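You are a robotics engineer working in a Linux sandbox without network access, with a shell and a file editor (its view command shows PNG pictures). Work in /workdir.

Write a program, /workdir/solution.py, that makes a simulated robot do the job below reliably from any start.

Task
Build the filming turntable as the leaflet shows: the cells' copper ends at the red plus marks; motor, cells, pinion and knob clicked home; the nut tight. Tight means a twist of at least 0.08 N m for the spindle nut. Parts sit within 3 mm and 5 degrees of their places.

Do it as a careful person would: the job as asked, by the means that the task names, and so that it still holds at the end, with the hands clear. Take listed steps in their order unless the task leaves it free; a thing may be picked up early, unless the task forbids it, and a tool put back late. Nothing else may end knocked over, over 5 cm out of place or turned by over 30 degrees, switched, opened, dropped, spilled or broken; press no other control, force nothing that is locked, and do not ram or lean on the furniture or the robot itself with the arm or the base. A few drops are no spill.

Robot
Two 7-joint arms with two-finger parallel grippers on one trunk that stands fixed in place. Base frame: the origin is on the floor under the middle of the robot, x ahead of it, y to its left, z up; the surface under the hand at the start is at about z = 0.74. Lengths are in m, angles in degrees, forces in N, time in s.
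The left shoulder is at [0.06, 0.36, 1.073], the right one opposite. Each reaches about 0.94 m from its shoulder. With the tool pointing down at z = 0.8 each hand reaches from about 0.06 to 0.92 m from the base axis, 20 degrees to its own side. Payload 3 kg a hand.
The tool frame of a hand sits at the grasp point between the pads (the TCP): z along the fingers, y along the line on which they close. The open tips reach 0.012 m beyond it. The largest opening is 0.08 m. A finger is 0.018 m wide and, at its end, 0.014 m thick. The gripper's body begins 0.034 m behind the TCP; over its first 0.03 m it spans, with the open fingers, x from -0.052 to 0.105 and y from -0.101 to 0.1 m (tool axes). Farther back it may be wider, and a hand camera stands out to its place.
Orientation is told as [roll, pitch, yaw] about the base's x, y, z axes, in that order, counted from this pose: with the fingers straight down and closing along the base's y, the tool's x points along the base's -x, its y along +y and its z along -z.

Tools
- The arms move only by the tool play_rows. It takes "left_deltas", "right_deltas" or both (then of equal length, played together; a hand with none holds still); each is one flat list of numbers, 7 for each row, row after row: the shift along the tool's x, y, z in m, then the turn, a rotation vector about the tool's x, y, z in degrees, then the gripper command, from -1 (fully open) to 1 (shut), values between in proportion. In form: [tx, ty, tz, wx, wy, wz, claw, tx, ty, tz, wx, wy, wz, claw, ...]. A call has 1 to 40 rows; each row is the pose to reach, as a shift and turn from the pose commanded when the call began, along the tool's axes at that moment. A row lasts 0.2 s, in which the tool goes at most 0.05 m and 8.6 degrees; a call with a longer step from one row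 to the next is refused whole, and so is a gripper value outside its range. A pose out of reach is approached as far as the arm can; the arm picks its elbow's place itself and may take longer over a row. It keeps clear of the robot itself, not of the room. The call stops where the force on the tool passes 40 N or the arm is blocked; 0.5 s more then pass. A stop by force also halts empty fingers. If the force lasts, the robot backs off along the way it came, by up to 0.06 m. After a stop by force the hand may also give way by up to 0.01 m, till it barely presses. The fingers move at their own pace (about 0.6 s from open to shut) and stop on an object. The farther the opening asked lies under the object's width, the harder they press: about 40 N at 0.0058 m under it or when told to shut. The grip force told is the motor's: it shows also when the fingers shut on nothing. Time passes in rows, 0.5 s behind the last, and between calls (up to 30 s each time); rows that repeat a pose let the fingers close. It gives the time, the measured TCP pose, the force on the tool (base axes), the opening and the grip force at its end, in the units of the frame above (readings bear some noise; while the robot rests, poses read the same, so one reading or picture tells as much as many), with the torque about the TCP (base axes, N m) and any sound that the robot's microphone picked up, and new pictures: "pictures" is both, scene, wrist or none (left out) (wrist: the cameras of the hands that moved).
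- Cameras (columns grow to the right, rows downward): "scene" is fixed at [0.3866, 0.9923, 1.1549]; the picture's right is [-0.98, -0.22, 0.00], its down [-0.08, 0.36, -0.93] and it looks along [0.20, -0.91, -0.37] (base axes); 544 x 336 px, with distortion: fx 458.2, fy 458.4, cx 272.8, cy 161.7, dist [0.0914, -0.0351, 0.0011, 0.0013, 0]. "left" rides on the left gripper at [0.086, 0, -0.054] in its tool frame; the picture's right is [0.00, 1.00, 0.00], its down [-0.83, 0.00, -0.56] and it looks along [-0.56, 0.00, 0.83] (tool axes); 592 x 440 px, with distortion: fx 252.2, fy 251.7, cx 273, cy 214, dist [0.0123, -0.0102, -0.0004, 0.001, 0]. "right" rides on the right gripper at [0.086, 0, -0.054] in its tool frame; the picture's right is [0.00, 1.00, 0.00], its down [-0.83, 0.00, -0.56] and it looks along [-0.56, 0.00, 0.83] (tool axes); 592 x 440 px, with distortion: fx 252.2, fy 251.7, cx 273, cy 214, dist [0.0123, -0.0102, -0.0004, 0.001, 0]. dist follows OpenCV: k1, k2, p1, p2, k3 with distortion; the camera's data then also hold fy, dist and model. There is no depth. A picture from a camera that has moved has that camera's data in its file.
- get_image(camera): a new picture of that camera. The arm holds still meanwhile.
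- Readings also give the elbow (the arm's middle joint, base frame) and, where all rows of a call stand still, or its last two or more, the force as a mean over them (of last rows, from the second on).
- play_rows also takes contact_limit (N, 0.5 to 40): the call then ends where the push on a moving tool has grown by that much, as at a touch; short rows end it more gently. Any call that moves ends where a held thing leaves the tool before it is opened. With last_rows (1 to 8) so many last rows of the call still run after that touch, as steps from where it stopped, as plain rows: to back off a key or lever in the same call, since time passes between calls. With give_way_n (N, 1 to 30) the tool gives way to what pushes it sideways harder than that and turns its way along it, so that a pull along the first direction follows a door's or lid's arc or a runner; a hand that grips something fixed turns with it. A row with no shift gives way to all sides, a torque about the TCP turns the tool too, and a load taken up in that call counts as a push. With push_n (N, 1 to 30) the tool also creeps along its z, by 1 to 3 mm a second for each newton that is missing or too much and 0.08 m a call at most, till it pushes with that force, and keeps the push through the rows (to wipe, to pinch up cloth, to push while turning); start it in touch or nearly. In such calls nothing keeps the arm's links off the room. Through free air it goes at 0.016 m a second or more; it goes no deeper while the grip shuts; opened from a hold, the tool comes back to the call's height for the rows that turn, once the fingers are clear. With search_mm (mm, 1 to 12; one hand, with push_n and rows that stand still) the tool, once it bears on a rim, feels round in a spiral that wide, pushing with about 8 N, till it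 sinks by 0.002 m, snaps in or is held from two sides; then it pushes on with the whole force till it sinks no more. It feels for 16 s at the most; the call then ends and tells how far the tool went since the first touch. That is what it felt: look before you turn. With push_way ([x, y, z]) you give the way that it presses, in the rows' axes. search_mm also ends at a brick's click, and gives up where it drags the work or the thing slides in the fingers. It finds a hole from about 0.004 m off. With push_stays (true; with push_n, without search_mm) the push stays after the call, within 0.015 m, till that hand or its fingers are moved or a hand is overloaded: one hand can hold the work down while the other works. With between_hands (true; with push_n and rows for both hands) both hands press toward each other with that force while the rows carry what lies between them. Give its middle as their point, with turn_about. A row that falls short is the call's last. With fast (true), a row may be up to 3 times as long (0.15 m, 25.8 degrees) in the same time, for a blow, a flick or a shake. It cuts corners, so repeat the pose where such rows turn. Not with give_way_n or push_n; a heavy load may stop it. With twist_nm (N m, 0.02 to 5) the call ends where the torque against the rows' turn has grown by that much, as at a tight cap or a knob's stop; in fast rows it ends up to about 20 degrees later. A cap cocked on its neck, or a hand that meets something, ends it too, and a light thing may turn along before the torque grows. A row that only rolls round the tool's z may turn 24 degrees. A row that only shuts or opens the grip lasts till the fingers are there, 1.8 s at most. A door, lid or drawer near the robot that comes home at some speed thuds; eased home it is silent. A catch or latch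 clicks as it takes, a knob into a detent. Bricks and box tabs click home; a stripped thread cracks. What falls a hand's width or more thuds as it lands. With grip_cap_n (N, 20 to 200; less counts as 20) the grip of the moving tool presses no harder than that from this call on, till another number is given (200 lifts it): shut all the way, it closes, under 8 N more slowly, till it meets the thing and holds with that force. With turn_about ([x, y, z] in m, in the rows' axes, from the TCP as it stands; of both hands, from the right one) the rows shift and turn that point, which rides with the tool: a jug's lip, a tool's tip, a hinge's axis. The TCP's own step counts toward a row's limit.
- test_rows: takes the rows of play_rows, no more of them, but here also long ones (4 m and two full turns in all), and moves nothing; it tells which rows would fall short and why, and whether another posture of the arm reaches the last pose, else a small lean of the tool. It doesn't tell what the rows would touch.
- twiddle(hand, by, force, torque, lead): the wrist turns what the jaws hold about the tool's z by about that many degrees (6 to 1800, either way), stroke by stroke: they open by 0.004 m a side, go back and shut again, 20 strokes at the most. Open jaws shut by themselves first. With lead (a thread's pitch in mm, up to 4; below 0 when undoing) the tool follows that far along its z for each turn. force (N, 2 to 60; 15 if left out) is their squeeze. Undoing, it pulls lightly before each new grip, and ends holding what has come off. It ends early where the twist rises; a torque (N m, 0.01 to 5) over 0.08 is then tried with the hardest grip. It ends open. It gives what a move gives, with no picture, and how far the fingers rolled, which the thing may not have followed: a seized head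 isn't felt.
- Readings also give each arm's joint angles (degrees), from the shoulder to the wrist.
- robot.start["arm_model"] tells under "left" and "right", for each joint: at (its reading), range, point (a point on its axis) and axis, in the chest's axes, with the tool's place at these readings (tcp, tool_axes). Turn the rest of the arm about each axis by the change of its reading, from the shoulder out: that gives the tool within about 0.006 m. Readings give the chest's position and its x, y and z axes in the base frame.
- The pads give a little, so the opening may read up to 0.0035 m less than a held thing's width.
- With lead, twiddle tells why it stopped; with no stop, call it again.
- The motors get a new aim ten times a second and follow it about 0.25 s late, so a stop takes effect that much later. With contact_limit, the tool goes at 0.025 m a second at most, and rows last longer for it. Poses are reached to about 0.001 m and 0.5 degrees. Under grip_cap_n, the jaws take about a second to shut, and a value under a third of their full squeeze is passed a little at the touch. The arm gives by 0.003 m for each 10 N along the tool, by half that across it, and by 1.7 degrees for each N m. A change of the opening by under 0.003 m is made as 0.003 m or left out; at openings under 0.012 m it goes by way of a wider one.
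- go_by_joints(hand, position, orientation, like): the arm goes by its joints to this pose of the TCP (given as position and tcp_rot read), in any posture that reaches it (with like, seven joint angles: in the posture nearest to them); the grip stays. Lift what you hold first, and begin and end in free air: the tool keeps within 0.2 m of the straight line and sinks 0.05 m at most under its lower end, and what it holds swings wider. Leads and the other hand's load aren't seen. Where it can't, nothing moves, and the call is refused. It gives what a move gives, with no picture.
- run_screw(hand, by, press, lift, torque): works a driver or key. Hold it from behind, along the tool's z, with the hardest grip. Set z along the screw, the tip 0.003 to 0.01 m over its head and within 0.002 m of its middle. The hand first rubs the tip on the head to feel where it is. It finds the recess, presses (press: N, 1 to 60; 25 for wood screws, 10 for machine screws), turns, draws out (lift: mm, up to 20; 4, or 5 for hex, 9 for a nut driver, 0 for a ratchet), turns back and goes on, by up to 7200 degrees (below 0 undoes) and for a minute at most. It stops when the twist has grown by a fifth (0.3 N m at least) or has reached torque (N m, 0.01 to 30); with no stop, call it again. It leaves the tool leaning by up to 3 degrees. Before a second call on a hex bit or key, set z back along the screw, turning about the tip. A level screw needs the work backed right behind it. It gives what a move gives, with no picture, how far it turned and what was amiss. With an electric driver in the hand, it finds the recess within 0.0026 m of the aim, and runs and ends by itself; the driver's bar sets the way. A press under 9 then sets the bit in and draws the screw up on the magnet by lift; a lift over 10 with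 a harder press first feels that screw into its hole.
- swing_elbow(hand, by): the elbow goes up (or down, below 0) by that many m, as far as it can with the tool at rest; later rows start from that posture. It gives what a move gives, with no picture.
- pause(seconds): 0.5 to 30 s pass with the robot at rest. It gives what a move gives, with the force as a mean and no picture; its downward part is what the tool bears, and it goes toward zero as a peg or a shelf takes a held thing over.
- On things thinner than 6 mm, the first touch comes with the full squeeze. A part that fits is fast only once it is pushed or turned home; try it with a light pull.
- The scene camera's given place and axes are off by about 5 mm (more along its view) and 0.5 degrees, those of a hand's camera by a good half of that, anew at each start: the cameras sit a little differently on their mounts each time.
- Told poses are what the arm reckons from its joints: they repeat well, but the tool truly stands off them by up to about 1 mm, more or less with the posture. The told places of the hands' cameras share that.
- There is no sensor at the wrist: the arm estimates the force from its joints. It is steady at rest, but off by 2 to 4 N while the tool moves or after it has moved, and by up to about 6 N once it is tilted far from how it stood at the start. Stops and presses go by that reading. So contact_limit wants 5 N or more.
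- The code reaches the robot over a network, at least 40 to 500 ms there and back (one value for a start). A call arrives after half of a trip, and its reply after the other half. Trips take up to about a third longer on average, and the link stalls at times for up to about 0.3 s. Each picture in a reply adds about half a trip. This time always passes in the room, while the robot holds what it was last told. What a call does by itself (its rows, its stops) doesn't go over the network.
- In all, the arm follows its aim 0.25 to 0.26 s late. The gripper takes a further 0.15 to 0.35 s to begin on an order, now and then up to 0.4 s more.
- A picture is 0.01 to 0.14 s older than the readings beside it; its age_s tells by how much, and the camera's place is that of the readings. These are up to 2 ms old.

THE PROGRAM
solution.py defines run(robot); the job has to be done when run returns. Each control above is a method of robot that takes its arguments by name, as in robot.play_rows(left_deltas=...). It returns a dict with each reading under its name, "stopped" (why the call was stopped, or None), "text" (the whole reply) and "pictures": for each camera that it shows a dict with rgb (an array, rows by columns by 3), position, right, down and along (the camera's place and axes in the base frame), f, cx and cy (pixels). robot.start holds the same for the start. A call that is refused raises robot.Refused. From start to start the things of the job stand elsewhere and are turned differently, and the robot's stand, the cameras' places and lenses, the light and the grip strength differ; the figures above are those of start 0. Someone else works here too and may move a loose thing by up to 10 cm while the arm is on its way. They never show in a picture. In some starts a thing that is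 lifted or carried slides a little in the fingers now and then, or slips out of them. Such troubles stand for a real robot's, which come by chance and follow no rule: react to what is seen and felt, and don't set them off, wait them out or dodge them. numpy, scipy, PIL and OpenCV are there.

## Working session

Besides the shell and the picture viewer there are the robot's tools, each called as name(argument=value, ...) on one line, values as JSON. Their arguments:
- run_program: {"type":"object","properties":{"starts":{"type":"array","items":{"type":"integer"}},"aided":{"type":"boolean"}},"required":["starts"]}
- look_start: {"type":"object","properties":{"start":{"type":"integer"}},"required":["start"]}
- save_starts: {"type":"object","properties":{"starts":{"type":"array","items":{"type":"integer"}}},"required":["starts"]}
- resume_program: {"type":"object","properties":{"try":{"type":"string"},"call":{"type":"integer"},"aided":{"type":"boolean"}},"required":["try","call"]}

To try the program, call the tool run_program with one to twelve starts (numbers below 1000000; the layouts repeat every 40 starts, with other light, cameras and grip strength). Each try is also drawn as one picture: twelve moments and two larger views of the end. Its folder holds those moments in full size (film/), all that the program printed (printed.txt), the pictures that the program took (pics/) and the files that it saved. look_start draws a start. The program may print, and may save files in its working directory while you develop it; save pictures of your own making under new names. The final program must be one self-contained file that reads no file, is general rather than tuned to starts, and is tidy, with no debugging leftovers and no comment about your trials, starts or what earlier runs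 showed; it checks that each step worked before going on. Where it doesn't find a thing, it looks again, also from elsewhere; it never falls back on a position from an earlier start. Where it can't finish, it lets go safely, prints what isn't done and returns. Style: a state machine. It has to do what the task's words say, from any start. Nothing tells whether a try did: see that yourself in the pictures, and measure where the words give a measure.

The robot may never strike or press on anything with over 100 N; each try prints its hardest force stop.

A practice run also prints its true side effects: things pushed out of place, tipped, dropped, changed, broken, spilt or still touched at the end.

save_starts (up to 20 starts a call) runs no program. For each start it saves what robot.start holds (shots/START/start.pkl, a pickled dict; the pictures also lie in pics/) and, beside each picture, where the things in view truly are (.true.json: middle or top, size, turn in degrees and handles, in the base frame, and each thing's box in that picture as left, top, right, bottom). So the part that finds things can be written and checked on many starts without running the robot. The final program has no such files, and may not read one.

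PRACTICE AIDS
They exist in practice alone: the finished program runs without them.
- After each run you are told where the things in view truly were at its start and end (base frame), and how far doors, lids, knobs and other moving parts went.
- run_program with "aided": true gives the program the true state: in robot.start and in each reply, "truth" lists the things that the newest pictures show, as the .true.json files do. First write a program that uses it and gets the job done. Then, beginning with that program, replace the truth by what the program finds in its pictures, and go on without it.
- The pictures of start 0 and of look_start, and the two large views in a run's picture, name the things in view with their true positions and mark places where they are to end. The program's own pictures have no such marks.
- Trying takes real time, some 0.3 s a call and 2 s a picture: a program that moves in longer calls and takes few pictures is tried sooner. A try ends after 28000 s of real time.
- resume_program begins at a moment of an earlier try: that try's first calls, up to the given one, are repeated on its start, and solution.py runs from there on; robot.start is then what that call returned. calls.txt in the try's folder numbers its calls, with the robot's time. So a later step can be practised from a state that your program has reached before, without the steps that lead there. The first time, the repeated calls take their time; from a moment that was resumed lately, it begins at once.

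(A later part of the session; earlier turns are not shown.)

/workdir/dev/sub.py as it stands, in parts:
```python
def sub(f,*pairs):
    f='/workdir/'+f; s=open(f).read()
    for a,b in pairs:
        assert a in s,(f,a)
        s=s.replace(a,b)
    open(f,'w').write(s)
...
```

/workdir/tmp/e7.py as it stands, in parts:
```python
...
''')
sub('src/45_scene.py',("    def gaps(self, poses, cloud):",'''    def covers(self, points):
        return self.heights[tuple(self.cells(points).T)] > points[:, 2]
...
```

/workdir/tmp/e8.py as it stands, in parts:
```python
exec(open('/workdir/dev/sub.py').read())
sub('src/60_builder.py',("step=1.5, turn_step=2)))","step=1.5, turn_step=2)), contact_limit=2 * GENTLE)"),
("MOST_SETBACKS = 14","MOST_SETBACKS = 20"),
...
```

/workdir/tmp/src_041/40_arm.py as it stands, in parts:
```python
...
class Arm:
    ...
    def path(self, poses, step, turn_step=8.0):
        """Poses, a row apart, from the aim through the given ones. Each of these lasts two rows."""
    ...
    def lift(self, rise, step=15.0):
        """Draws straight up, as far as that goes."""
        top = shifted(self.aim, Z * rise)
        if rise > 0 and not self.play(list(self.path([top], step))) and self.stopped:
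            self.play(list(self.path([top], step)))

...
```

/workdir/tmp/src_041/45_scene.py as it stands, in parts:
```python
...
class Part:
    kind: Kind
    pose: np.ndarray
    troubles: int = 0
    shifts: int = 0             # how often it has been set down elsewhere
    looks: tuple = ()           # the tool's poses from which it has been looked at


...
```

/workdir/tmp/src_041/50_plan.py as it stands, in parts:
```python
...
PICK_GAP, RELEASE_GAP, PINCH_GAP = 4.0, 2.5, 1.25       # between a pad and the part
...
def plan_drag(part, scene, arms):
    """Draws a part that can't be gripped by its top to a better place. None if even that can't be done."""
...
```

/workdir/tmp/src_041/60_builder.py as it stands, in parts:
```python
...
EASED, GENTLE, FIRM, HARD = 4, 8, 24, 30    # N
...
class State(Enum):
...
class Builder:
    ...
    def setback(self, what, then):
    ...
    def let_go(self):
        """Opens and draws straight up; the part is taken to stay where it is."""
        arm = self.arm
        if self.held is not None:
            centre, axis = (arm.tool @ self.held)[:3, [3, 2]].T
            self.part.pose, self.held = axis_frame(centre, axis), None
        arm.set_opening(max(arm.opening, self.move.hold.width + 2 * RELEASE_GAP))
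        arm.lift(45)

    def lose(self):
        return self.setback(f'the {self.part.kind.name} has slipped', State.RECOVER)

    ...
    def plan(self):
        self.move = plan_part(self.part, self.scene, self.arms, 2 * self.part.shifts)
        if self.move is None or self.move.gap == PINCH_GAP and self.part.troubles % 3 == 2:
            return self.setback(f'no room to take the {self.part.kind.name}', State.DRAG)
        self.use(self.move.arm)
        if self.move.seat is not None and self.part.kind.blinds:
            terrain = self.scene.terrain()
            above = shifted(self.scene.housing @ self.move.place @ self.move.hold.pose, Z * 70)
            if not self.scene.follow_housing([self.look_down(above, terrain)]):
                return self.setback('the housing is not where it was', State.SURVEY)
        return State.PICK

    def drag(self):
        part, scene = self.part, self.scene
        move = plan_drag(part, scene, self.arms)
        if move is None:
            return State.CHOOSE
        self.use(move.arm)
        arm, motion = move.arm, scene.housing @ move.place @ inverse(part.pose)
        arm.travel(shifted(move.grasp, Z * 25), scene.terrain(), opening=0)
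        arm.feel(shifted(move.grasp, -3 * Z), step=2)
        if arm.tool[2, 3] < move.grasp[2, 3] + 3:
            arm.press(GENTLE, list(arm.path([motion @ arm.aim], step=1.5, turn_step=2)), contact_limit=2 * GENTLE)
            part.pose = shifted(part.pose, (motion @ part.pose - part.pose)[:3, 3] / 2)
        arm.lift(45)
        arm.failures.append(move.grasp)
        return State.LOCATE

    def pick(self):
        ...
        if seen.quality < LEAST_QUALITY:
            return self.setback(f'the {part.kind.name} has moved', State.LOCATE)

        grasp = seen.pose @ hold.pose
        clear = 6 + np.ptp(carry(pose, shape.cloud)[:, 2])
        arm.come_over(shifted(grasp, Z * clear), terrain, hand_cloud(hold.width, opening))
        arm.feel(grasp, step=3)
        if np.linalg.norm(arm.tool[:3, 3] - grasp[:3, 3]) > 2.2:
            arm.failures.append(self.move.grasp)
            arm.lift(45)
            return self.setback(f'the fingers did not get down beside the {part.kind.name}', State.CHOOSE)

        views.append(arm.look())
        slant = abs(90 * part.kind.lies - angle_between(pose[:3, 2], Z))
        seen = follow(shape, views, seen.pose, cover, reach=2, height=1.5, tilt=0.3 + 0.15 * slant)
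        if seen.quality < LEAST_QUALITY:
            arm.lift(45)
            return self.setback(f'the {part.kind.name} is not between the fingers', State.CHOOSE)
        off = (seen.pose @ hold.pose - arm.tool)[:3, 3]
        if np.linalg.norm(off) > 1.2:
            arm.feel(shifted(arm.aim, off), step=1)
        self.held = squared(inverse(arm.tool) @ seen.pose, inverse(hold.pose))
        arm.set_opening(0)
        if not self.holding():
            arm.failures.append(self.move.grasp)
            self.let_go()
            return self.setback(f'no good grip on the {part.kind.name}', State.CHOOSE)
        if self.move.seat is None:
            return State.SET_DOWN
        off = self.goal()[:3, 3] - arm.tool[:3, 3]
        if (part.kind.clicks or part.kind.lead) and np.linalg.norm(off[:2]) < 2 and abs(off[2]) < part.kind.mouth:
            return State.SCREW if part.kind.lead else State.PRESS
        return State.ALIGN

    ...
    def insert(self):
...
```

```bash
cd /workdir && cat dev/sub.py && python3 - <<'E'
import sys; sys.path.insert(0,'dev')
from sub import *
sub('src/45_scene.py',"""    shifts: int = 0             # how often it has been set down elsewhere
""","""    fumbles: int = 0            # failed picks since it was last drawn aside
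    shifts: int = 0             # how often it has been set down elsewhere
""")
sub('src/60_builder.py',"self.move.gap == PINCH_GAP and self.part.troubles % 3 == 2:","self.move.gap == PINCH_GAP and self.part.fumbles >= 2:")
sub('src/60_builder.py',"""        part, scene = self.part, self.scene
        move = plan_drag(part, scene, self.arms)
""","""        part, scene = self.part, self.scene
        move, part.fumbles = plan_drag(part, scene, self.arms), 0
""")
sub('src/60_builder.py',"step=1.5, turn_step=2)), contact_limit=2 * GENTLE)","step=1, turn_step=2)), contact_limit=12)")
sub('src/60_builder.py',"""            arm.failures.append(self.move.grasp)
            arm.lift(45)
            return self.setback(f'the fingers did not get down beside the {part.kind.name}', State.CHOOSE)
""","""            arm.lift(45)
            return self.fumble(f'the fingers did not get down beside the {part.kind.name}')
""")
sub('src/60_builder.py',"""            arm.failures.append(self.move.grasp)
            self.let_go()
            return self.setback(f'no good grip on the {part.kind.name}', State.CHOOSE)
""","""            self.let_go()
            return self.fumble(f'no good grip on the {part.kind.name}')
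""")
sub('src/60_builder.py',"""    def lose(self):
""","""    def fumble(self, what):
        self.arm.failures.append(self.move.grasp)
        self.part.fumbles += 1
        return self.setback(what, State.CHOOSE)

    def lose(self):
""")
E
grep -n "def drag" -A16 src/60_builder.py; cat src/10_geometry.py src/20_kit.py
```

```text
def sub(f,*pairs):
    f='/workdir/'+f; s=open(f).read()
    for a,b in pairs:
        assert a in s,(f,a)
        s=s.replace(a,b)
    open(f,'w').write(s)
def between(f,a,b,new):
    f='/workdir/'+f; s=open(f).read(); i=s.index(a); j=s.index(b,i+1) if b else len(s)
    open(f,'w').write(s[:i]+new+s[j:])
241:    def drag(self):
242-        part, scene = self.part, self.scene
243-        move = plan_drag(part, scene, self.arms)
244-        if move is None:
245-            return State.CHOOSE
246-        self.use(move.arm)
247-        arm, motion = move.arm, scene.housing @ move.place @ inverse(part.pose)
248-        arm.travel(shifted(move.grasp, Z * 25), scene.terrain(), opening=0)
249-        arm.feel(shifted(move.grasp, -3 * Z), step=2)
250-        if arm.tool[2, 3] < move.grasp[2, 3] + 3:
251-            arm.press(GENTLE, list(arm.path([motion @ arm.aim], step=1.5, turn_step=2)), contact_limit=2 * GENTLE)
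252-            part.pose = shifted(part.pose, (motion @ part.pose - part.pose)[:3, 3] / 2)
253-        arm.lift(45)
254-        arm.failures.append(move.grasp)
255-        return State.LOCATE
256-
257-    def pick(self):
"""Builds the filming turntable from the kit, in the order of its leaflet.

The hand cameras find the housing, the board and the parts by fitting solid models to the
pictures. A state machine then takes each part through: look, pick, carry, seat, check.
Lengths are in millimetres and angles in degrees; frames are 4 x 4 matrices.
"""
import copy
import itertools
from dataclasses import dataclass
from enum import Enum, auto
from functools import cached_property, lru_cache

import cv2
import numpy as np
from scipy.spatial.transform import Rotation

X, Y, Z = np.eye(3)
TABLE_Z = 740.0
BOARD_Z = TABLE_Z + 8.0


# ---------------------------------------------------------------------------------------------
# Frames
# ---------------------------------------------------------------------------------------------

def unit(v):
    return v / np.maximum(np.linalg.norm(v, axis=-1, keepdims=True), 1e-12)


def turn(vector):
    """Rotation matrix of a rotation vector in degrees."""
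    return cv2.Rodrigues(np.radians(np.asarray(vector, float)))[0]


def turn_vector(rotation):
    return Rotation.from_matrix(rotation).as_rotvec(degrees=True)


def angle_between(a, b):
    return np.degrees(np.arccos(np.clip(unit(a) @ unit(b), -1, 1)))


def swing(a, b):
    """The shortest rotation that takes direction a to direction b."""
    axis = np.cross(a, b)
    if np.linalg.norm(axis) < 1e-9:
        axis = np.cross(a, X if abs(unit(a)[0]) < 0.9 else Y)
    return turn(unit(axis) * angle_between(a, b))


def frame(place=(0, 0, 0), rotation=None):
    result = np.eye(4)
    result[:3, 3] = place
    if rotation is not None:
        result[:3, :3] = rotation
    return result


def level_frame(x, y, z, yaw=0.0):
    return frame((x, y, z), turn(Z * yaw))


def axis_frame(place, axis):
    """A frame for a round thing: its z is the given axis, and its y is level."""
    return frame(place, turn(Z * heading(axis)) @ turn(Y * angle_between(axis, Z)))


def inverse(pose):
    return frame(-pose[:3, :3].T @ pose[:3, 3], pose[:3, :3].T)


def carry(pose, points):
    return np.asarray(points, float) @ pose[:3, :3].T + pose[:3, 3]


def shifted(pose, shift):
    return frame(pose[:3, 3] + shift, pose[:3, :3])


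def nudged(pose, change):
    """The pose shifted along its own axes by change[:3] and turned about them by change[3:]."""
    return pose @ frame(change[:3], turn(change[3:6]))


def lattice(step, *halves):
    """Points a step apart that fill a box of these half widths."""
    lines = [step * np.arange(-round(half / step), round(half / step) + 1) for half in halves]
    return np.array(list(itertools.product(*lines)), float)


def distinct(points, apart, count):
    """The first few of the points that keep apart from each other."""
    chosen = []
    for point in points:
        if len(chosen) < count and all(np.linalg.norm(point - other) > apart for other in chosen):
            chosen.append(point)
    return chosen


def heading(vector):
    return np.degrees(np.arctan2(vector[..., 1], vector[..., 0]))


def wrap(angle, middle=0.0):
    return (angle - middle + 180) % 360 - 180 + middle


def ramp(value, low, high):
    """0 at low, 1 at high, and linear in between."""
    return np.clip((value - low) / (high - low), 0, 1)


# ---------------------------------------------------------------------------------------------
# Solids, and what a camera sees of them
# ---------------------------------------------------------------------------------------------

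SKIN = 0.15
CORNERS = np.array(list(itertools.product((-1, 1), repeat=3)))


def midpoints(half, spacing):
    count = max(1, int(round(2 * half / spacing)))
    return (np.arange(count) + 0.5) * 2 * half / count - half, 2 * half / count


def slab(origin, rays, half):
    rays = np.where(np.abs(rays) < 1e-9, 1e-9, rays)
    a, b = (-half - origin) / rays, (half - origin) / rays
    return np.minimum(a, b), np.maximum(a, b)


class Round:
    """A cylinder or tube along z, with the paint of its side and of its ends."""

    def __init__(self, radius, low, high, side='grey', ends=None, bore=0.0, at=(0, 0), bevel=0.0,
                 toothed=False):
        self.pose = frame((*at, (low + high) / 2))
        self.radius, self.bore, self.bevel, self.sharpness = radius, bore, bevel, 0.3 if toothed else 1.0
        self.half = np.array([radius, radius, (high - low) / 2])
        self.paint, self.ends = side, ends or side

    @staticmethod
    def ring(radius, spacing):
        count = max(10, int(2 * np.pi * radius / spacing))
        angle = 2 * np.pi * (np.arange(count) + 0.5) / count
        return np.column_stack([np.cos(angle), np.sin(angle), 0 * angle]), 2 * np.pi * radius / count

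    def creases(self, spacing):
        """Points on the sharp edges, and the piece of edge that each stands for."""
        for radius, weight in ((0 if self.bevel else self.radius, self.sharpness), (self.bore, 1.0)):
            out, step = self.ring(radius, spacing)
            for sign in (-1, 1) if radius else ():
                yield out * radius + Z * sign * self.half, np.cross(Z, out) * step * weight

    def outline(self, eye, spacing):
        """The same for the lines along which the side and the rounded rims turn away from the eye."""
        for end in (-Z, Z) if self.bevel else ():
            out, step = self.ring(self.radius, spacing)
            core = out * (self.radius - self.bevel) + end * (self.half[2] - self.bevel)
            outward, endward = np.sum((eye - core) * out, axis=1)[:, None], ((eye - core) @ end)[:, None]
            normal = unit(np.abs(endward) * out * (outward * endward < 0) + np.abs(outward) * end)
            yield core + (self.bevel - SKIN / 2) * normal, np.cross(Z, out) * step
        far = np.hypot(eye[0], eye[1])
        if far > self.radius and self.half[2] > 0.5:
            heights, step = midpoints(self.half[2] - self.bevel, spacing)
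            for sign in (-1, 1):
                angle = np.arctan2(eye[1], eye[0]) + sign * np.arccos(self.radius / far)
                foot = self.radius * np.array([np.cos(angle), np.sin(angle), 0])
                yield foot + heights[:, None] * Z, np.tile(Z * step, (len(heights), 1))

    def faces(self, spacing):
        """Points on the surface, the area vector of each, and their paint."""
        heights, rise = midpoints(self.half[2], spacing)
        for radius, sign, paint in ((self.radius, 1, self.paint), (self.bore, -1, 'black')):
            out, step = self.ring(radius, spacing)
            for z in heights if radius else ():
                yield out * radius + Z * z, sign * out * step * rise, paint
        radii, width = midpoints((self.radius - self.bore) / 2, spacing)
        for radius in radii + (self.radius + self.bore) / 2:
            out, step = self.ring(radius, spacing)
            for sign in (-1, 1):
                yield out * radius + Z * sign * self.half, 0 * out + Z * sign * step * width, self.ends

    def hit(self, origin, rays):
        """How far each ray goes till it meets the solid."""
        a = np.maximum(rays[:, 0] ** 2 + rays[:, 1] ** 2, 1e-12)
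        b, c = rays[:, :2] @ origin[:2], origin[:2] @ origin[:2]

        def crossing(radius):
            root = b * b - a * (c - radius * radius)
            width = np.sqrt(np.maximum(root, 0))
            return np.where(root > 0, (-b - width) / a, np.inf), (-b + width) / a

        skin = SKIN + 0.45 * self.bevel
        near, far = slab(origin[2], rays[:, 2], max(self.half[2] - skin, 0.01))
        enter, leave = crossing(self.radius - skin)
        near, far = np.maximum(near, enter), np.minimum(far, leave)
        if self.bore:
            enter, leave = crossing(self.bore + SKIN)
            near = np.where((near > enter) & (near < leave), leave, near)
        return np.where((near < far) & (near > 0), near, np.inf)


class Block:
    """A box, given by its extent along x, y and z in a frame."""

    def __init__(self, xs, ys, zs, paint='grey', within=None):
        extent = np.array([xs, ys, zs], float)
        self.pose = (np.eye(4) if within is None else within) @ frame(extent.mean(axis=1))
        self.half, self.paint = np.abs(extent[:, 1] - extent[:, 0]) / 2, paint

    def creases(self, spacing):
        for k, axis in enumerate((X, Y, Z)):
            places, step = midpoints(self.half[k], spacing)
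            for corner in CORNERS[CORNERS[:, k] > 0] * self.half * (1 - axis):
                yield corner + places[:, None] * axis, np.tile(axis * step, (len(places), 1))

    def outline(self, eye, spacing):
        return ()

    def faces(self, spacing):
        for k, axis in enumerate((X, Y, Z)):
            us, du = midpoints(self.half[k - 1], spacing)
            vs, dv = midpoints(self.half[k - 2], spacing)
            grid = np.zeros((len(us) * len(vs), 3))
            grid[:, k - 1], grid[:, k - 2] = np.repeat(us, len(vs)), np.tile(vs, len(us))
            for sign in (-1, 1):
                yield grid + sign * self.half * axis, 0 * grid + sign * axis * du * dv, self.paint

    def hit(self, origin, rays):
        near, far = slab(origin, rays, np.maximum(self.half - SKIN, 0.01))
        near, far = np.maximum.reduce(near.T.copy()), np.minimum.reduce(far.T.copy())
        return np.where((near < far) & (near > 0), near, np.inf)


class Shape:
    """A rigid thing made of cylinders and boxes; spacing and patch set how finely it is sampled."""

    def __init__(self, solids, spacing=1.5, patch=2.5):
        self.solids, self.spacing, self.patch = solids, spacing, patch
        self.inward = [inverse(solid.pose) for solid in solids]

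    def at(self, pose):
        """Its solids, moved to a pose."""
        solids = [copy.copy(solid) for solid in self.solids]
        for solid in solids:
            solid.pose = pose @ solid.pose
        return solids

    @staticmethod
    def gather(items):
        moved = [(carry(s.pose, p), v @ s.pose[:3, :3].T) for s, (p, v) in items]
        return tuple(np.concatenate([m[k] for m in moved] + [np.empty((0, 3))]) for k in (0, 1))

    @cached_property
    def creases(self):
        return self.gather((s, c) for s in self.solids for c in s.creases(self.spacing))

    @cached_property
    def faces(self):
        faces = [(s, f) for s in self.solids for f in s.faces(self.patch) if f[2] != 'mirror']
        paints = np.concatenate([[list(PAINTS).index(f[2])] * len(f[0]) for _, f in faces])
        return *self.gather((s, f[:2]) for s, f in faces), paints

    @cached_property
    def cloud(self):
        return np.vstack([self.creases[0], self.faces[0]])

    @cached_property
    def radius(self):
        return np.linalg.norm(self.cloud, axis=1).max()

    @cached_property
    def flat(self):
        return np.ptp(self.cloud[:, 2]) < self.radius / 2

    def depth(self, eye, rays):
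        """How far each ray from the eye goes till it meets the shape."""
        first = np.full(len(rays), np.inf)
        for solid, inward in zip(self.solids, self.inward):
            middle = solid.pose[:3, 3] - eye
            near = np.flatnonzero((rays @ middle) ** 2 > middle @ middle - solid.half @ solid.half)
            if len(near):
                met = solid.hit(carry(inward, eye), rays[near] @ inward[:3, :3].T)
                first[near] = np.minimum(first[near], met)
        return first

    def hides(self, eye, points):
        """Which of the points the shape covers, as seen from the eye."""
        reach = np.linalg.norm(points - eye, axis=1)
        return self.depth(eye, (points - eye) / reach[:, None]) < reach - 0.1

    def edges(self, eye):
        """The edges that the eye sees: points, and the piece of edge at each."""
        outline = self.gather((solid, line) for solid, inward in zip(self.solids, self.inward)
                              for line in solid.outline(carry(inward, eye), self.spacing))
        points, pieces = (np.vstack(pair) for pair in zip(self.creases, outline))
        seen = ~self.hides(eye, points)
        return points[seen], pieces[seen]

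    def surface(self, eye):
        """The surface that the eye sees: points, the area that each shows, and their paint."""
        spots, areas, paints = self.faces
        shown = np.sum(areas * unit(eye - spots), axis=1)
        seen = np.flatnonzero(shown > 0)
        seen = seen[~self.hides(eye, spots[seen])]
        return spots[seen], shown[seen], paints[seen]


# ---------------------------------------------------------------------------------------------
# The kit and the hand
# ---------------------------------------------------------------------------------------------

def cradle(x, y, floor):
    """Two U-shaped saddles for a cell that lies along y."""
    for dy in (-18, 18):
        ys = (y + dy - 3, y + dy + 3)
        yield Block((x - 7.6, x + 7.6), ys, (floor, floor + 4))
        for sign in (-1, 1):
            yield Block((x + sign * 7.6, x + sign * 10.6), ys, (floor, floor + 11))


def fork(within, floor, top):
    """Two slotted plates for a roller whose axle lies along y."""
    for sign in (-1, 1):
        ys = (sign * 5.9, sign * 8.9)
        yield Block((-2.5, 2.5), ys, (floor, top - 7), within=within)
        for side in (-1, 1):
            yield Block((side * 2.5, side * 6.6), ys, (floor, top), within=within)


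FORKS = [level_frame(0, 0, 0, yaw) @ frame((0, 70, 0)) for yaw in (-120, 120, 0)]
PLUS_MARKS = [(45, -19), (-45, -19)]
POST = (19.3, -39.5)

HOUSING = Shape(
    [Round(90, 2, 34, bore=86), Round(86, 2, 6),
     Round(8, 6, 24), Round(4, 24, 65),
     Round(16.8, 6, 12, bore=14.4, at=(0, -52)),
     Round(5, 6, 24, at=POST), Round(2, 24, 37, at=POST),
     Block((-126, -88), (-21, 21), (0, 21.6)), Round(3, 22, 30, at=(-108, 0))]
    + [s for x in (45, -45) for s in cradle(x, 18, 6)]
    + [Block((x - 5, x + 5), ys, (6, 23)) for x in (45, -45) for ys in ((-10.5, -7), (43, 46.5))]
    + [s for place in FORKS for s in fork(place, 6, 35)]
    + [Block((x - a, x + a), (y - b, y + b), (6, 6.3), 'red')
       for x, y in PLUS_MARKS for a, b in ((4, 0.8), (0.8, 4))],
    spacing=2.5, patch=6)

RIM = Shape(HOUSING.solids[:2], spacing=4, patch=15)

SLAB = Shape([Block((-165, 165), (-400, 400), (TABLE_Z - BOARD_Z, 0), 'board')])
HOLDERS = Shape(
    [s for x in (-60, -110) for s in cradle(x, 165, 0)]
    + [s for x in (-5, 45, 95) for s in fork(frame((x, 165, 0)), 0, 19)]
    + [Block((-35, 65), (y - 3, y + 3), (0, 7)) for y in (245, 345)]
    + [Round(12, 0, 7, at=(-25, -225)), Round(3.5, 7, 11, at=(-25, -225)),
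       Round(6, 0, 7, at=(-100, -215)), Round(1.5, 7, 11, at=(-100, -215)),
       Round(5, 0, 7, at=(-35, -150)), Round(1.5, 7, 11, at=(-35, -150))],
    spacing=2, patch=4)
LEAFLET = Shape([Block((-3, 3), (-235, 235), zs, paint, within=frame((165, 0, -8), turn(Y * 36)))
                 for zs, paint in (((0, 70), 'grey'), ((70, 330), 'many'))])
BENCH_HALF = 620        # a wall may stand at either end of the bench
WALLS = Shape([Block((-400, 400), (sign * BENCH_HALF, sign * 900), (0, 500)) for sign in (-1, 1)])

MOTOR = Shape([Round(13.7, -13, -5, 'steel'), Round(13.7, -5, 1.5, 'navy'), Round(13.7, 1.5, 3.8, 'steel'),
               Round(4.5, 3.8, 5, 'brass'), Round(2, 5, 13, 'steel')])
CELL = Shape([Round(7.1, -24, 11, 'green'), Round(7.1, 11, 24, 'copper', 'green')])
PINION = Shape([Round(9, -4.5, 4.5, 'brass', bore=2.05, toothed=True)], patch=2)
SMALL_GEAR = Shape([Round(14.3, -6, 0, 'red', bore=2.2, toothed=True), Round(6.3, 0, 6, 'red', bore=2.2)])
LARGE_GEAR = Shape([Round(30.2, -7, -1, 'blue', bore=4.15, toothed=True), Round(12, -1, 7, 'blue', bore=4.15)],
                   spacing=2, patch=4)
ROLLER = Shape([Round(8, -5, 5, 'orange', bevel=1.2), Round(2, -11, -5, 'steel'), Round(2, 5, 11, 'steel')],
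               spacing=1.2, patch=2)
KNOB = Shape([Round(11, -8, 2.5, 'black'), Round(11, 2.5, 7.8, 'black', bevel=1), Round(8, 7.5, 8.3, 'mirror')])
PLATTER = Shape([Round(92, -8, -4, 'black', bore=4.15), Round(85.6, -4, -3.9, 'mirror', bore=83.8),
                 Round(17, -4, 8, 'black', 'steel', bore=4.15)], spacing=4, patch=10)
NUT = Shape([Round(13, -6.5, 6.5, 'steel', bore=4.05)])
PLINTH = Shape([Round(28, -15, 16), Round(17.5, -15.3, -15)], spacing=2.5, patch=5)


@dataclass(frozen=True, eq=False)
class Kind:
    """A kind of part. Heights along its axis count from its middle, rises from its seat."""
    name: str
    shape: Shape
    paint: str                  # the paint that it is spotted by
    seats: list                 # its places, in the housing's frame
    width: float                # across where it is gripped
    entry: float                # the rise at which it can first touch
    mouth: float                # below this rise it has found its way in
    levels: tuple = (0,)        # heights at which it may be gripped, the best first
    makeshift: tuple = ()       # further heights, and skews of the hand, for shifting it out of a tight spot
    floor: float = -99          # the fingertips stay above this height
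    slant: float = 35           # how far the hand may lean while seating it
    clicks: bool = False
    lies: bool = False          # its axis is level, at rest and in its seat
    reversible: bool = False    # its two ends are alike
    blinds: bool = False        # it fills the camera's view when held
    lead: float = 0             # the pitch of its thread
    leeway: float = 2.5         # how far off its seat it may seem to be
    sure: float = 0.17          # the quality of a close sighting that can be trusted


LEAFLET_ORDER = [
    Kind('motor', MOTOR, 'steel', [frame((0, -52, 19))], width=27.4, entry=7, mouth=5,
         floor=-4.5, clicks=True, sure=0.28),
    Kind('cell', CELL, 'green', [axis_frame((x, 18, 17), -Y) for x, _ in PLUS_MARKS], width=14.2,
         entry=13, mouth=7, levels=(0, -3, 3, -6, 6), makeshift=((11, 0), (15, 0), (19, 0), (0, 90)),
         clicks=True, lies=True),
    Kind('pinion', PINION, 'brass', [frame((0, -52, 28.5))], width=17.4, entry=8, mouth=4,
         floor=-4.5, clicks=True, reversible=True),
    Kind('small gear', SMALL_GEAR, 'red', [frame((*POST, 30))], width=12.6, entry=14, mouth=9,
         levels=(3.2,), makeshift=((-3, 0),), floor=0.8),
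    Kind('large gear', LARGE_GEAR, 'blue', [frame((0, 0, 31))], width=23.4, entry=42, mouth=36,
         levels=(3.5,), floor=0),
    Kind('roller', ROLLER, 'orange', [place @ axis_frame((0, 0, 30), Y) for place in FORKS], width=15.8,
         entry=13, mouth=4, makeshift=((0, 15), (0, 30), (0, 45), (0, 60), (0, 75), (0, 90)),
         lies=True, reversible=True),
    Kind('knob', KNOB, 'black', [frame((-108, 0, 30))], width=22, entry=9, mouth=5, levels=(2,),
         clicks=True, sure=0.22),
    Kind('platter', PLATTER, 'black', [frame((0, 0, 46.7))], width=34, entry=27.5, mouth=22.5,
         levels=(3,), floor=-2.5, blinds=True),
    Kind('nut', NUT, 'steel', [frame((0, 0, 60.8))], width=26, entry=12, mouth=9, levels=(1,),
         floor=-4.5, slant=3, reversible=True, lead=1.25, sure=0.39),
    Kind('plinth', PLINTH, 'grey', [frame((0, 0, 58))], width=56, entry=26, mouth=15, levels=(9,),
         leeway=1.6, sure=0.53),
]
LOOK_ALIKES = [kind for kind in LEAFLET_ORDER if kind.shape in (MOTOR, KNOB, NUT)]

FINGER_TIP, PAD_GIVE = 12.0, 1.0
HAND_BODY = Shape([Block((-20, 20), (-101, 101), (-60, -34)), Block((-30, 30), (-103, 103), (-110, -60)),
                   Block((-53, -30), (-18, 18), (-85, -45)), Block((73, 111), (-16, 16), (-84, -46)),
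                   Round(55, -250, -110)], spacing=5, patch=5)
FINGER = Shape([Block((-9, 9), (0, 14.5), (-7, FINGER_TIP)), Block((-9.5, 9.5), (8, 20), (-15, -7)),
                Block((-10.5, 10.5), (10, 26.5), (-34, -15))], spacing=3, patch=3.5)


def fingers(opening):
    return [solid for yaw in (0, 180) for solid in FINGER.at(level_frame(0, 0, 0, yaw) @ frame(Y * opening / 2))]


@lru_cache(maxsize=None)
def hand_cloud(narrow, wide):
    """Points, in the tool's frame, on all that the hand sweeps between two openings."""
    def underside(shape):
        return np.vstack([shape.creases[0], shape.faces[0][shape.faces[1][:, 2] > 0]])

    tips = underside(Shape(fingers(wide), FINGER.spacing, FINGER.patch))
    pads = underside(Shape(fingers(narrow + 6), FINGER.spacing, FINGER.patch))
    swept = np.vstack([tips, pads[np.abs(pads[:, 1]) < wide / 2 + 10]])
    return np.vstack([underside(HAND_BODY) + Z * 2, swept[np.abs(swept[:, 1]) > narrow / 2 + 2.9]])

Traceback (most recent call last):
  File "<stdin>", line 3, in <module>
  File "/workdir/dev/sub.py", line 3, in sub
    for a,b in pairs:
        ^^^
ValueError: too many values to unpack (expected 2)
```

```bash
cd /workdir && python3 - <<'E'
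import sys; sys.path.insert(0,'dev')
from sub import *
sub('src/45_scene.py',("""    shifts: int = 0             # how often it has been set down elsewhere
""","""    fumbles: int = 0            # failed picks since it was last drawn aside
    shifts: int = 0             # how often it has been set down elsewhere
"""))
sub('src/60_builder.py',("self.move.gap == PINCH_GAP and self.part.troubles % 3 == 2:","self.move.gap == PINCH_GAP and self.part.fumbles >= 2:"),
("""        part, scene = self.part, self.scene
        move = plan_drag(part, scene, self.arms)
""","""        part, scene = self.part, self.scene
        move, part.fumbles = plan_drag(part, scene, self.arms), 0
"""),
("step=1.5, turn_step=2)), contact_limit=2 * GENTLE)","step=1, turn_step=2))[:40], contact_limit=12)"),
("""            arm.failures.append(self.move.grasp)
            arm.lift(45)
            return self.setback(f'the fingers did not get down beside the {part.kind.name}', State.CHOOSE)
""","""            arm.lift(45)
            return self.fumble(f'the fingers did not get down beside the {part.kind.name}')
"""),
("""            arm.failures.append(self.move.grasp)
            self.let_go()
            return self.setback(f'no good grip on the {part.kind.name}', State.CHOOSE)
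""","""            self.let_go()
            return self.fumble(f'no good grip on the {part.kind.name}')
"""),
("""    def lose(self):
""","""    def fumble(self, what):
        self.arm.failures.append(self.move.grasp)
        self.part.fumbles += 1
        return self.setback(what, State.CHOOSE)

    def lose(self):
"""))
E
dev/build.sh dev/log.py; awk 'length>120' src/*.py; cat src/30_vision.py src/35_find.py
```

```text
# ---------------------------------------------------------------------------------------------
# Pictures
# ---------------------------------------------------------------------------------------------

# Middle and spread of each paint in (log red/green, log blue/green, log brightness).
PAINTS = {
    'board': ((-0.28, 0.20, -0.55), (0.08, 0.06, 0.6)),
    'table': ((0.19, -0.23, -0.4), (0.06, 0.06, 0.6)),
    'grey': ((0.01, 0.02, -0.4), (0.08, 0.08, 0.6)),
    'steel': ((0.01, 0.03, -0.8), (0.1, 0.1, 0.8)),
    'black': ((0.0, 0.07, -1.6), (0.12, 0.11, 0.4)),
    'navy': ((-0.29, 0.5, -1.4), (0.2, 0.22, 0.55)),
    'red': ((1.0, 0.0, -1.2), (0.3, 0.12, 0.55)),
    'blue': ((-0.48, 0.7, -1.05), (0.2, 0.2, 0.55)),
    'green': ((-0.72, -0.48, -1.35), (0.23, 0.19, 0.55)),
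    'brass': ((0.25, -0.85, -1.0), (0.15, 0.3, 0.6)),
    'copper': ((0.46, -0.63, -1.1), (0.15, 0.22, 0.55)),
    'orange': ((0.7, -0.6, -1.1), (0.22, 0.25, 0.55)),
}
GROUNDS, NEUTRALS = ('board', 'table'), ('grey', 'steel', 'black')
MISTAKEN_FOR = {'red': ('orange', 'brass'), 'orange': ('red', 'brass'), 'brass': ('red', 'orange'),
                'navy': ('steel', 'black')}
EDGE_WAYS = 8
EDGE_VARIANCE = 3.0


def sample(image, pixels):
    pixels = pixels.astype(np.float32)
    return cv2.remap(image, pixels[..., 0], pixels[..., 1], cv2.INTER_LINEAR)


class Lens:
    """What is learnt about a hand camera: how it sits off its told place, and its white."""

    def __init__(self):
        self.error = np.zeros(6)
        self.white = np.full(3, 200.0)
        self.known = False


class View:
    """A picture from a hand camera, freed of distortion."""

    def __init__(self, picture, lens, tool, opening):
        self.lens, self.tool, self.opening = lens, tool, opening
        self.backdrop, self.lines = {}, False       # where a known thing has each neutral paint, and its edges
        axes = np.column_stack([picture[name] for name in ('right', 'down', 'along')])
        self.told = frame(1000 * np.array(picture['position']), Rotation.from_matrix(axes).as_matrix())
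        self.focal = np.array([picture['f'], picture.get('fy', picture['f'])])
        self.centre = np.array([picture['cx'], picture['cy']], float)
        self.size = picture['rgb'].shape[1::-1]
        matrix = np.diag([*self.focal, 1])
        matrix[:2, 2] = self.centre
        maps = cv2.initUndistortRectifyMap(matrix, np.array(picture.get('dist', [0.0] * 5), float),
                                           None, matrix, self.size, cv2.CV_32FC1)
        self.image = cv2.remap(picture['rgb'].astype(np.float32), *maps, cv2.INTER_CUBIC,
                               borderMode=cv2.BORDER_REPLICATE).clip(0, 255)
        self.renew()

    def renew(self):
        """Takes over what is now known about the lens."""
        self.pose = nudged(self.told, self.lens.error)
        self.eye = self.pose[:3, 3]
        for name in ('clear', 'layers'):
            self.__dict__.pop(name, None)

    def flatten(self, points):
        """Pixels of points that are given in the camera's frame."""
        return points[..., :2] / np.maximum(points[..., 2:], 1) * self.focal + self.centre

    def pixels(self, points):
        return self.flatten(carry(inverse(self.pose), points))

    def index(self, pixels):
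        return (np.clip(pixels[..., 1] + 0.5, 0, self.size[1] - 1).astype(int),
                np.clip(pixels[..., 0] + 0.5, 0, self.size[0] - 1).astype(int))

    def beside(self, shape, pose):
        """1 at the pixels that the shape leaves free."""
        rows, columns = np.mgrid[1:self.size[1]:3, 1:self.size[0]:3]
        flat = (np.column_stack([columns.ravel(), rows.ravel()]) - self.centre) / self.focal
        camera = inverse(pose) @ self.pose
        rays = unit(np.column_stack([flat, np.ones(len(flat))])) @ camera[:3, :3].T
        free = np.isinf(shape.depth(camera[:3, 3], rays))
        free = cv2.resize(free.reshape(rows.shape).astype(np.uint8), self.size)
        return cv2.erode(free, np.ones((5, 5)), borderValue=0)

    @cached_property
    def clear(self):
        """1 at the pixels that the hand leaves free."""
        return self.beside(Shape(HAND_BODY.solids + fingers(self.opening)), self.tool).astype(np.float32)

    def without(self, shape, pose):
        """The same view, but blind where the shape is."""
        view = copy.copy(self)
        view.renew()
        view.clear = self.clear * self.beside(shape, pose)
        return view

    def against(self, shape, pose):
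        """The same view, in which the shape's own edges and paints are no evidence of anything else."""
        view = copy.copy(self)
        view.__dict__.pop('layers', None)
        covered = {paint: 1 - self.beside(Shape([solid for solid in shape.solids if solid.paint == paint]), pose)
                   for paint in ('grey', 'black')}
        view.backdrop = {'black': covered['black'], 'grey': covered['grey'] > covered['black']}
        points, pieces = shape.edges(carry(inverse(pose), self.eye))
        ends = self.pixels(carry(pose, np.stack([points - pieces / 2, points + pieces / 2], axis=1)))
        view.lines = cv2.polylines(np.zeros(self.size[::-1], np.uint8), np.int32(ends + 0.5), False, 1, 2)
        return view

    def colours(self):
        logs = np.log(cv2.GaussianBlur(self.image, (0, 0), 0.7) / self.lens.white + 0.05)
        return np.dstack([logs[..., 0] - logs[..., 1], logs[..., 2] - logs[..., 1], logs.mean(axis=2)])

    def likeness(self):
        """For each paint and pixel: from -1 where it is surely something else to 1 where it is that."""
        colour = self.colours().transpose(2, 0, 1).astype(np.float32)
        chance = np.array([(1 + sum(((c - m) / s) ** 2 for c, m, s in zip(colour, *paint)) / 4) ** -3
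                           for paint in PAINTS.values()])
        named = dict(zip(PAINTS, chance))
        least = 0.02 + sum(named[name] * there for name, there in self.backdrop.items())
        rival = np.array([least + sum(named[other] for other in GROUNDS if other != name)
                          + 0.25 * sum(named[other] for other in MISTAKEN_FOR.get(name, ()))
                          for name in PAINTS])
        likeness = (chance - rival) / (chance + rival)
        glare = 1.3 * ramp(self.image.max(axis=2), 225, 250) - 1
        likeness[len(GROUNDS):] = np.maximum(likeness[len(GROUNDS):], glare)
        return likeness

    @cached_property
    def layers(self):
        """How well, in percent, each pixel suits an edge of each direction and each paint."""
        logs = np.log(cv2.GaussianBlur(self.image, (0, 0), 0.8) + 25)
        dx, dy = (cv2.Sobel(logs, cv2.CV_32F, k, 1 - k, scale=1 / 8) for k in (1, 0))
        xx, xy, yy = ((a * b).mean(axis=2) for a, b in ((dx, dx), (dx, dy), (dy, dy)))
        strongest = cv2.dilate(xx + yy, np.ones((5, 5))) + 0.02 ** 2
        edges = [cv2.GaussianBlur(((yy - xx) * np.cos(a) - 2 * xy * np.sin(a)) / strongest, (0, 0), 0.7)
                 for a in np.arange(EDGE_WAYS, dtype=np.float32) * 2 * np.pi / EDGE_WAYS]
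        edges = np.clip(edges, 0, np.where(self.lines, 0.2, 0.8).astype(np.float32)) * 1.6 - 0.3
        return (np.concatenate([edges, self.likeness()]) * (100 * self.clear)).astype(np.int8)

    def paint(self, name):
        return self.layers[EDGE_WAYS + list(PAINTS).index(name)] / np.float32(100)

    def agreement(self, shape, pose, shifts, cover=None):
        """The evidence for the shape at the pose moved by each shift, and the most it could be."""
        eye = carry(inverse(pose), self.eye)
        local = inverse(self.pose) @ pose
        points, pieces = shape.edges(eye)
        spots, areas, paints = shape.surface(eye)
        along = self.flatten(carry(local, points + pieces)) - self.flatten(carry(local, points))
        way = np.rint(np.arctan2(along[:, 1], along[:, 0]) / np.pi * EDGE_WAYS).astype(int) % EDGE_WAYS
        lengths = np.linalg.norm(np.cross(pieces, unit(points - eye)), axis=1)
        points = np.vstack([points, spots])
        weights = np.r_[lengths, max(2.5 / shape.radius, 0.06) * areas]
        whole = weights.sum()
        if cover is not None:
            weights *= ~cover.hides(self.eye, carry(pose, points))
        points = carry(local, points)
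        x, y, z = np.float32(points.T)[:, None] + np.float32(self.pose[:3, :3].T @ shifts.T)[:, :, None]
        columns, rows = ((along / z.clip(1) * float(focal) + float(centre + 0.5)).clip(0, size - 1).astype(np.int32)
                         for along, focal, centre, size in zip((x, y), self.focal, self.centre, self.size))
        cells = (np.int32(np.r_[way, EDGE_WAYS + paints]) * self.size[1] + rows) * self.size[0] + columns
        most = 0.4 * whole + 0.6 * weights @ self.clear[self.index(self.flatten(points))]
        return self.layers.take(cells) @ np.float32(weights / 100), most

    def find_edges(self, shape, pose, reach, cover=None):
        """Where the picture has the shape's edges: model points, pixels, normals and weights."""
        points, pieces = shape.edges(carry(inverse(pose), self.eye))
        pixels = self.pixels(carry(pose, points))
        along = self.pixels(carry(pose, points + 0.1 * pieces)) - pixels
        weights = np.minimum(10 * np.linalg.norm(along, axis=1), 4) * self.clear[self.index(pixels)]
        if cover is not None:
            weights *= ~cover.hides(self.eye, carry(pose, points))
        along = unit(along)
        normals = along[:, ::-1] * (-1, 1)
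        steps = np.arange(-2 * np.ceil(reach) - 3, 2 * np.ceil(reach) + 4) / 2
        line = pixels[:, None] + steps[:, None] * normals[:, None]
        profile = sum(sample(self.image, line + k * along[:, None]) for k in (-1.2, 0, 1.2)) / 3
        slope = np.linalg.norm(profile[:, 4:] + profile[:, 3:-1] - profile[:, 1:-3] - profile[:, :-4], axis=2)
        before, here, after, steps = slope[:, :-2], slope[:, 1:-1], slope[:, 2:], steps[3:-3]
        merit = (here > before) * (here >= after) * np.sqrt(here) * np.exp(-(steps / reach) ** 2)
        best = np.arange(len(points)), merit.argmax(axis=1)
        bend = np.maximum(2 * here[best] - before[best] - after[best], 1e-6)
        offsets = steps[best[1]] + np.clip((after[best] - before[best]) / bend / 4, -0.25, 0.25)
        weights *= (merit[best] > 0) * ramp(here[best], 10, 50)
        return points, pixels + offsets[:, None] * normals, normals, weights


def fit(shape, views, place, doubt, reaches=(3, 2, 1.5, 1.5), cover=None):
    """The parameters for which the shape's edges lie best on those of the pictures.

    place(parameters, view) is the shape's pose, and doubt tells how far from 0 each may well be.
    """
    doubt = np.array(doubt, float)
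    parameters = np.zeros(len(doubt))
    for reach in reaches:
        found = [view.find_edges(shape, place(parameters, view), reach, cover) for view in views]
        weights = np.concatenate([edge[3] for edge in found])

        def misses(trial):
            return np.concatenate([
                np.sum((view.pixels(carry(place(trial, view), points)) - pixels) * normals, axis=1)
                for view, (points, pixels, normals, _) in zip(views, found)])

        miss = misses(parameters)
        slopes = np.column_stack([(misses(parameters + 0.01 * way) - miss) / 0.01
                                  for way in np.eye(len(doubt))])
        step = np.zeros(len(doubt))
        for _ in range(5):
            trust = weights / (1 + ((miss + slopes @ step) / (0.35 * reach)) ** 2) ** 2 / EDGE_VARIANCE
            step = -np.linalg.solve(slopes.T @ (trust[:, None] * slopes) + np.diag(doubt ** -2),
                                    slopes.T @ (trust * miss) + parameters / doubt ** 2)
        parameters = parameters + step
    return parameters


# ---------------------------------------------------------------------------------------------
# Finding things in pictures
# ---------------------------------------------------------------------------------------------

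CELL_SIZE = 2.0
PLAN = np.stack(np.meshgrid(np.arange(240, 1020, CELL_SIZE), np.arange(-700, 720, CELL_SIZE),
                            indexing='ij'), axis=-1)


def balance_white(views):
    """Sets the white of the views' lens so that board and table have their known colours."""
    for _ in range(3):
        colours = np.vstack([view.colours()[view.clear > 0][::7] for view in views])
        known = np.array([PAINTS[name][0] for name in ('board', 'table')])
        casts = [np.median(colours[np.linalg.norm(colours[:, :2] - paint[:2], axis=1) < 0.2] - paint, axis=0)
                 for paint in known]
        red, blue, light = np.nan_to_num(np.mean(casts, axis=0))
        views[0].lens.white = views[0].lens.white * np.exp(np.array([red, 0, blue]) + light)
    for view in views:
        view.renew()


def from_above(views, layer, z):
    """The mean of a layer of the views on a level plane."""
    points = np.dstack([PLAN, np.full(PLAN.shape[:2], z)])
    total, weight = 0.0, 1e-9
    for view in views:
        pixels = view.pixels(points)
        share = sample(view.clear, pixels) * unit(view.eye - points)[..., 2] ** 4
        total, weight = total + share * sample(np.float32(layer(view)), pixels), weight + share
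    return np.float32(total / weight)


def disc_mean(plan, radius):
    offsets = np.arange(-int(radius / CELL_SIZE), int(radius / CELL_SIZE) + 1) * CELL_SIZE
    disc = (np.hypot(*np.meshgrid(offsets, offsets)) <= radius).astype(np.float32)
    return cv2.filter2D(plan, -1, disc / disc.sum())


def peaks(plan, count, apart, least):
    """The places of the highest peaks of a plan."""
    plan = plan.copy()
    for _ in range(count):
        cell = np.unravel_index(plan.argmax(), plan.shape)
        if plan[cell] < least:
            return
        yield PLAN[cell]
        plan[np.linalg.norm(PLAN - PLAN[cell], axis=2) < apart] = -np.inf


@dataclass
class Sighting:
    """How well a shape at a pose agrees with pictures: in all, and as a share of the most possible."""
    evidence: float
    quality: float
    pose: np.ndarray

    @property
    def merit(self):
        return self.evidence * max(self.quality, 0.01)


def best_first(sightings):
    return sorted(sightings, key=lambda sighting: -sighting.evidence)


def match(shape, views, poses, shifts, cover=None):
    """For each pose, the best of its shifts; the best of these first."""
    found = []
    for pose in poses:
        evidence, most = map(sum, zip(*(view.agreement(shape, pose, shifts, cover) for view in views)))
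        best = evidence.argmax()
        found.append(Sighting(evidence[best], evidence[best] / max(most, 1), shifted(pose, shifts[best])))
    return best_first(found)


def best_views(views, point, count, radius=20.0):
    """Those of the views that show the surroundings of a point, the nearest and steepest first."""
    around = point + lattice(radius / 1.4, radius / 1.4, radius / 1.4, 0)
    worth = [view.clear[view.index(view.pixels(around))].mean() ** 3
             * unit(view.eye - point)[2] / np.linalg.norm(view.eye - point) for view in views]
    return [views[k] for k in np.argsort(worth)[::-1][:count] if worth[k] > 0.15 * max(worth)]


def spot_housing(views):
    """The housing's pose to within a few millimetres, or None."""
    white = from_above(views, lambda view: np.minimum(view.paint('grey'), view.colours()[..., 2] + 1),
                       BOARD_Z + 25)
    found = []
    for x, y in peaks(2 * disc_mean(white, 88) - 1.8 * disc_mean(white, 120), 3, 100, 0.2):
        near = best_views(views, np.array([x, y, BOARD_Z]), 1, 80)
        middle = match(RIM, near, [frame((x, y, BOARD_Z))], lattice(2, 24, 24, 8))[0].pose
        found += match(HOUSING, near, [middle @ level_frame(0, 0, 0, yaw) for yaw in range(0, 360, 3)],
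                       lattice(1.5, 1.5, 1.5, 0))[:1]
    best = max(found, key=lambda sighting: sighting.evidence, default=None)
    return best.pose if best and best.quality > 0.15 else None


def calibrate(views, housing):
    """Finds how the views' camera sits on its mount; gives the housing's pose as it then shows."""
    lens = views[0].lens
    equations, offsets = [np.diag([0, 0, 1, 0.1, 0.1, 0.1])], [np.zeros(6)]
    housing = shifted(housing, Z * (BOARD_Z - housing[2, 3]))
    for view in views:
        seen = match(RIM, [view], [housing], lattice(2, 18, 18, 12))[0].pose
        equations.append(np.hstack([np.eye(3), -view.pose[:3, :3]]))
        offsets.append(seen[:3, 3] - housing[:3, 3])
    rough = np.linalg.lstsq(np.vstack(equations), np.concatenate(offsets), rcond=None)[0]
    housing, lens.error = shifted(housing, rough[:3] * (1, 1, 0)), lens.error + np.r_[rough[3:], 0, 0, 0]
    for view in views:
        view.renew()
    housing = match(HOUSING, views, [housing @ level_frame(0, 0, 0, yaw) for yaw in range(-4, 5)],
                    lattice(1, 0, 0, 0))[0].pose

    def placed(values):
        return housing @ level_frame(*values[6:10])

    def apparent(values, view):
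        wobble = values[10 + 3 * views.index(view):][:3]
        camera = shifted(nudged(view.told, lens.error + values[:6]), wobble)
        return view.pose @ inverse(camera) @ placed(values)

    values = fit(HOUSING, views, apparent, [5, 5, 5, 0.5, 0.5, 0.5, 9, 9, 0.5, 3] + [0.3] * 3 * len(views),
                 reaches=(4, 3, 2, 2, 1.5, 1.5))
    lens.error = lens.error + values[:6]
    for view in views:
        view.renew()
    return placed(values)


def spot_board(views, housing):
    """The board's pose. Its cradles and forks tell which end is which."""
    blue = from_above(views, lambda view: view.paint('board'), BOARD_Z)
    solid = cv2.morphologyEx((blue > 0).astype(np.uint8), cv2.MORPH_OPEN, np.ones((7, 7)))
    near = np.linalg.norm(PLAN - housing[:2, 3], axis=2) < 650
    (x, y), (length, width), yaw = cv2.minAreaRect(PLAN[(solid > 0) & near].astype(np.float32))
    yaw += 90 * (length > width)
    rough = match(HOLDERS, views, [level_frame(x, y, BOARD_Z, yaw + extra) for extra in (-1, 0, 1, 179, 180, 181)],
                  lattice(2, 16, 16, 0))[0].pose
    values = fit(HOLDERS, views, lambda v, view: rough @ level_frame(v[0], v[1], 0, v[2]), [5, 5, 2])
    return rough @ level_frame(values[0], values[1], 0, values[2])


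def directions(apart, most=180):
    """Directions about so many degrees apart, up to an angle from z."""
    for tilt in np.arange(0, most + 0.01, apart):
        count = max(1, round(360 * np.sin(np.radians(tilt)) / apart))
        for yaw in np.arange(count) * 360 / count:
            yield turn(Z * yaw) @ turn(Y * tilt) @ Z


def rate(shape, views, pose, cover=None):
    return match(shape, views, [pose], np.zeros((1, 3)), cover)[0]


def polish(shape, views, pose, doubt=(3, 3, 3, 10, 10), cover=None):
    """The pose of a round thing, fitted to its edges."""
    return nudged(pose, np.r_[fit(shape, views, lambda v, _: nudged(pose, np.r_[v, 0]), doubt, cover=cover), 0])


def surroundings(centre):
    """The shifts from a roughly known place at which a part is looked for."""
    return lattice(2, 14, 14, 10) + Z * max(TABLE_Z + 13 - centre[2], 0)


def spot_part(kind, views, centre):
    """The best sighting of a part near a roughly known place, taking it to rest level."""
    axes = [turn(Z * yaw) @ X for yaw in range(0, 180 if kind.reversible else 360, 15)] if kind.lies else [Z]
    pose = match(kind.shape, views, [axis_frame(centre, axis) for axis in axes], surroundings(centre))[0].pose
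    return match(kind.shape, views, [pose], lattice(0.7, 2, 2, 2))[0]


def find_pose(kind, views, centre, cover):
    """The best sighting of a part near a roughly known place, however it lies."""
    shape = kind.shape
    apart = min(22.5, 300 / shape.radius)
    most = 4 * apart if shape.flat else 90 if kind.reversible else 180

    def scan(place, apart, shifts):
        return match(shape, views, [axis_frame(place, axis) for axis in directions(apart, most)], shifts, cover)

    starts = [spot_part(kind, views, centre)] + scan(centre, min(2 * most / 3, 45), surroundings(centre))[:4]
    places = distinct([start.pose[:3, 3] for start in best_first(starts)], 6, 3)
    found = []
    for rough in best_first(seen for place in places for seen in scan(place, apart, lattice(2, 6, 6, 6))[:5])[:8]:
        pose = rough.pose
        for lean, step in ((apart / 2, 1), (apart / 4, 0.5)):
            leans = [pose @ frame(0, swing(Z, axis)) for axis in directions(lean, lean)]
            pose = match(shape, views, leans, lattice(step, 2 * step, 2 * step, 2 * step), cover)[0].pose
        found.append(rate(shape, views, polish(shape, views, pose, cover=cover), cover))
    best = best_first(found)[0]
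    centre, axis = best.pose[:3, 3], best.pose[:3, 2]
    if kind.reversible and axis[2] < 0:
        axis = -axis

    # Parts mostly rest level, so a slant has to show clearly.
    level = axis_frame(centre, axis * (1, 1, 0) if kind.lies else Z)
    level = match(shape, views, [level], lattice(0.5, 1.5, 1.5, 1.5), cover)[0].pose
    level = polish(shape, views, level, (3, 3, 3, 10 if kind.lies else 0.01, 0.01), cover)
    flat = rate(shape, views, level, cover)
    if flat.evidence > 0.88 * best.evidence and angle_between(level[:3, 2], axis) < 16:
        best, axis = flat, level[:3, 2] if kind.lies else Z
    return Sighting(best.evidence, best.quality, axis_frame(best.pose[:3, 3], axis))


def follow(shape, views, pose, cover, reach, height, tilt):
    """The sighting of a thing that is within the reach of the pose; height and tilt are as doubtful as given."""
    shifts = lattice(reach / 5, reach, reach, height)
    scores = sum(view.agreement(shape, pose, shifts, cover)[0] for view in views)
    rough = shifted(pose, shifts[np.argmax(scores * (1 - 0.03 * np.linalg.norm(shifts, axis=1)))])

    def place(values, _=None):
        return frame(rough[:3, 3] + values[:3], turn(values[3:]) @ rough[:3, :3])

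    return rate(shape, views, place(fit(shape, views, place, (1.5, 1.5, height, tilt, tilt, 3), cover=cover)), cover)


def slid(held, x, z, pitch):
    """A part's pose in the tool's frame, changed in the ways that the pads allow."""
    return frame(held[:3, 3] + (x, 0, z), turn(Y * pitch) @ held[:3, :3])


def squared(seen, meant):
    """The pose in the tool's frame that a part takes as the pads shut on it."""
    x, _, z = seen[:3, 3] - meant[:3, 3]
    return slid(meant, x, z, turn_vector(swing(meant[:3, 2], seen[:3, 2]))[1])


def follow_held(shape, views, held):
    """The pose of a part in the tool's frame: as it was, unless the views show that it has slid."""
    def quality(pose):
        return np.mean([rate(shape, [view], view.tool @ pose).quality for view in views])

    shifts, found = lattice(0.5, 0, 0, 9), []
    shows_pitch = shape.radius > 14
    for pitch in range(-20, 21, 4) if shows_pitch else (0,):
        scores = sum(view.agreement(shape, view.tool @ slid(held, 0, 0, pitch), shifts @ view.tool[:3, :3].T)[0]
                     for view in views)
        scores = scores * (1 - 0.02 * np.linalg.norm(shifts, axis=1) - 0.01 * abs(pitch))
        found.append((scores.max(), *shifts[scores.argmax(), ::2], pitch))
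    rough, doubt = np.array(max(found)[1:]), (0.05, 1, 2 if shows_pitch else 0.05)
    _, z, pitch = rough + fit(shape, views, lambda v, view: view.tool @ slid(held, *rough + v), doubt)
    moved = slid(held, 0, z, pitch * (abs(pitch) > 3 + 60 / shape.radius))
    return moved if quality(moved) > max(quality(held) + 0.09, 0.12) else held
```

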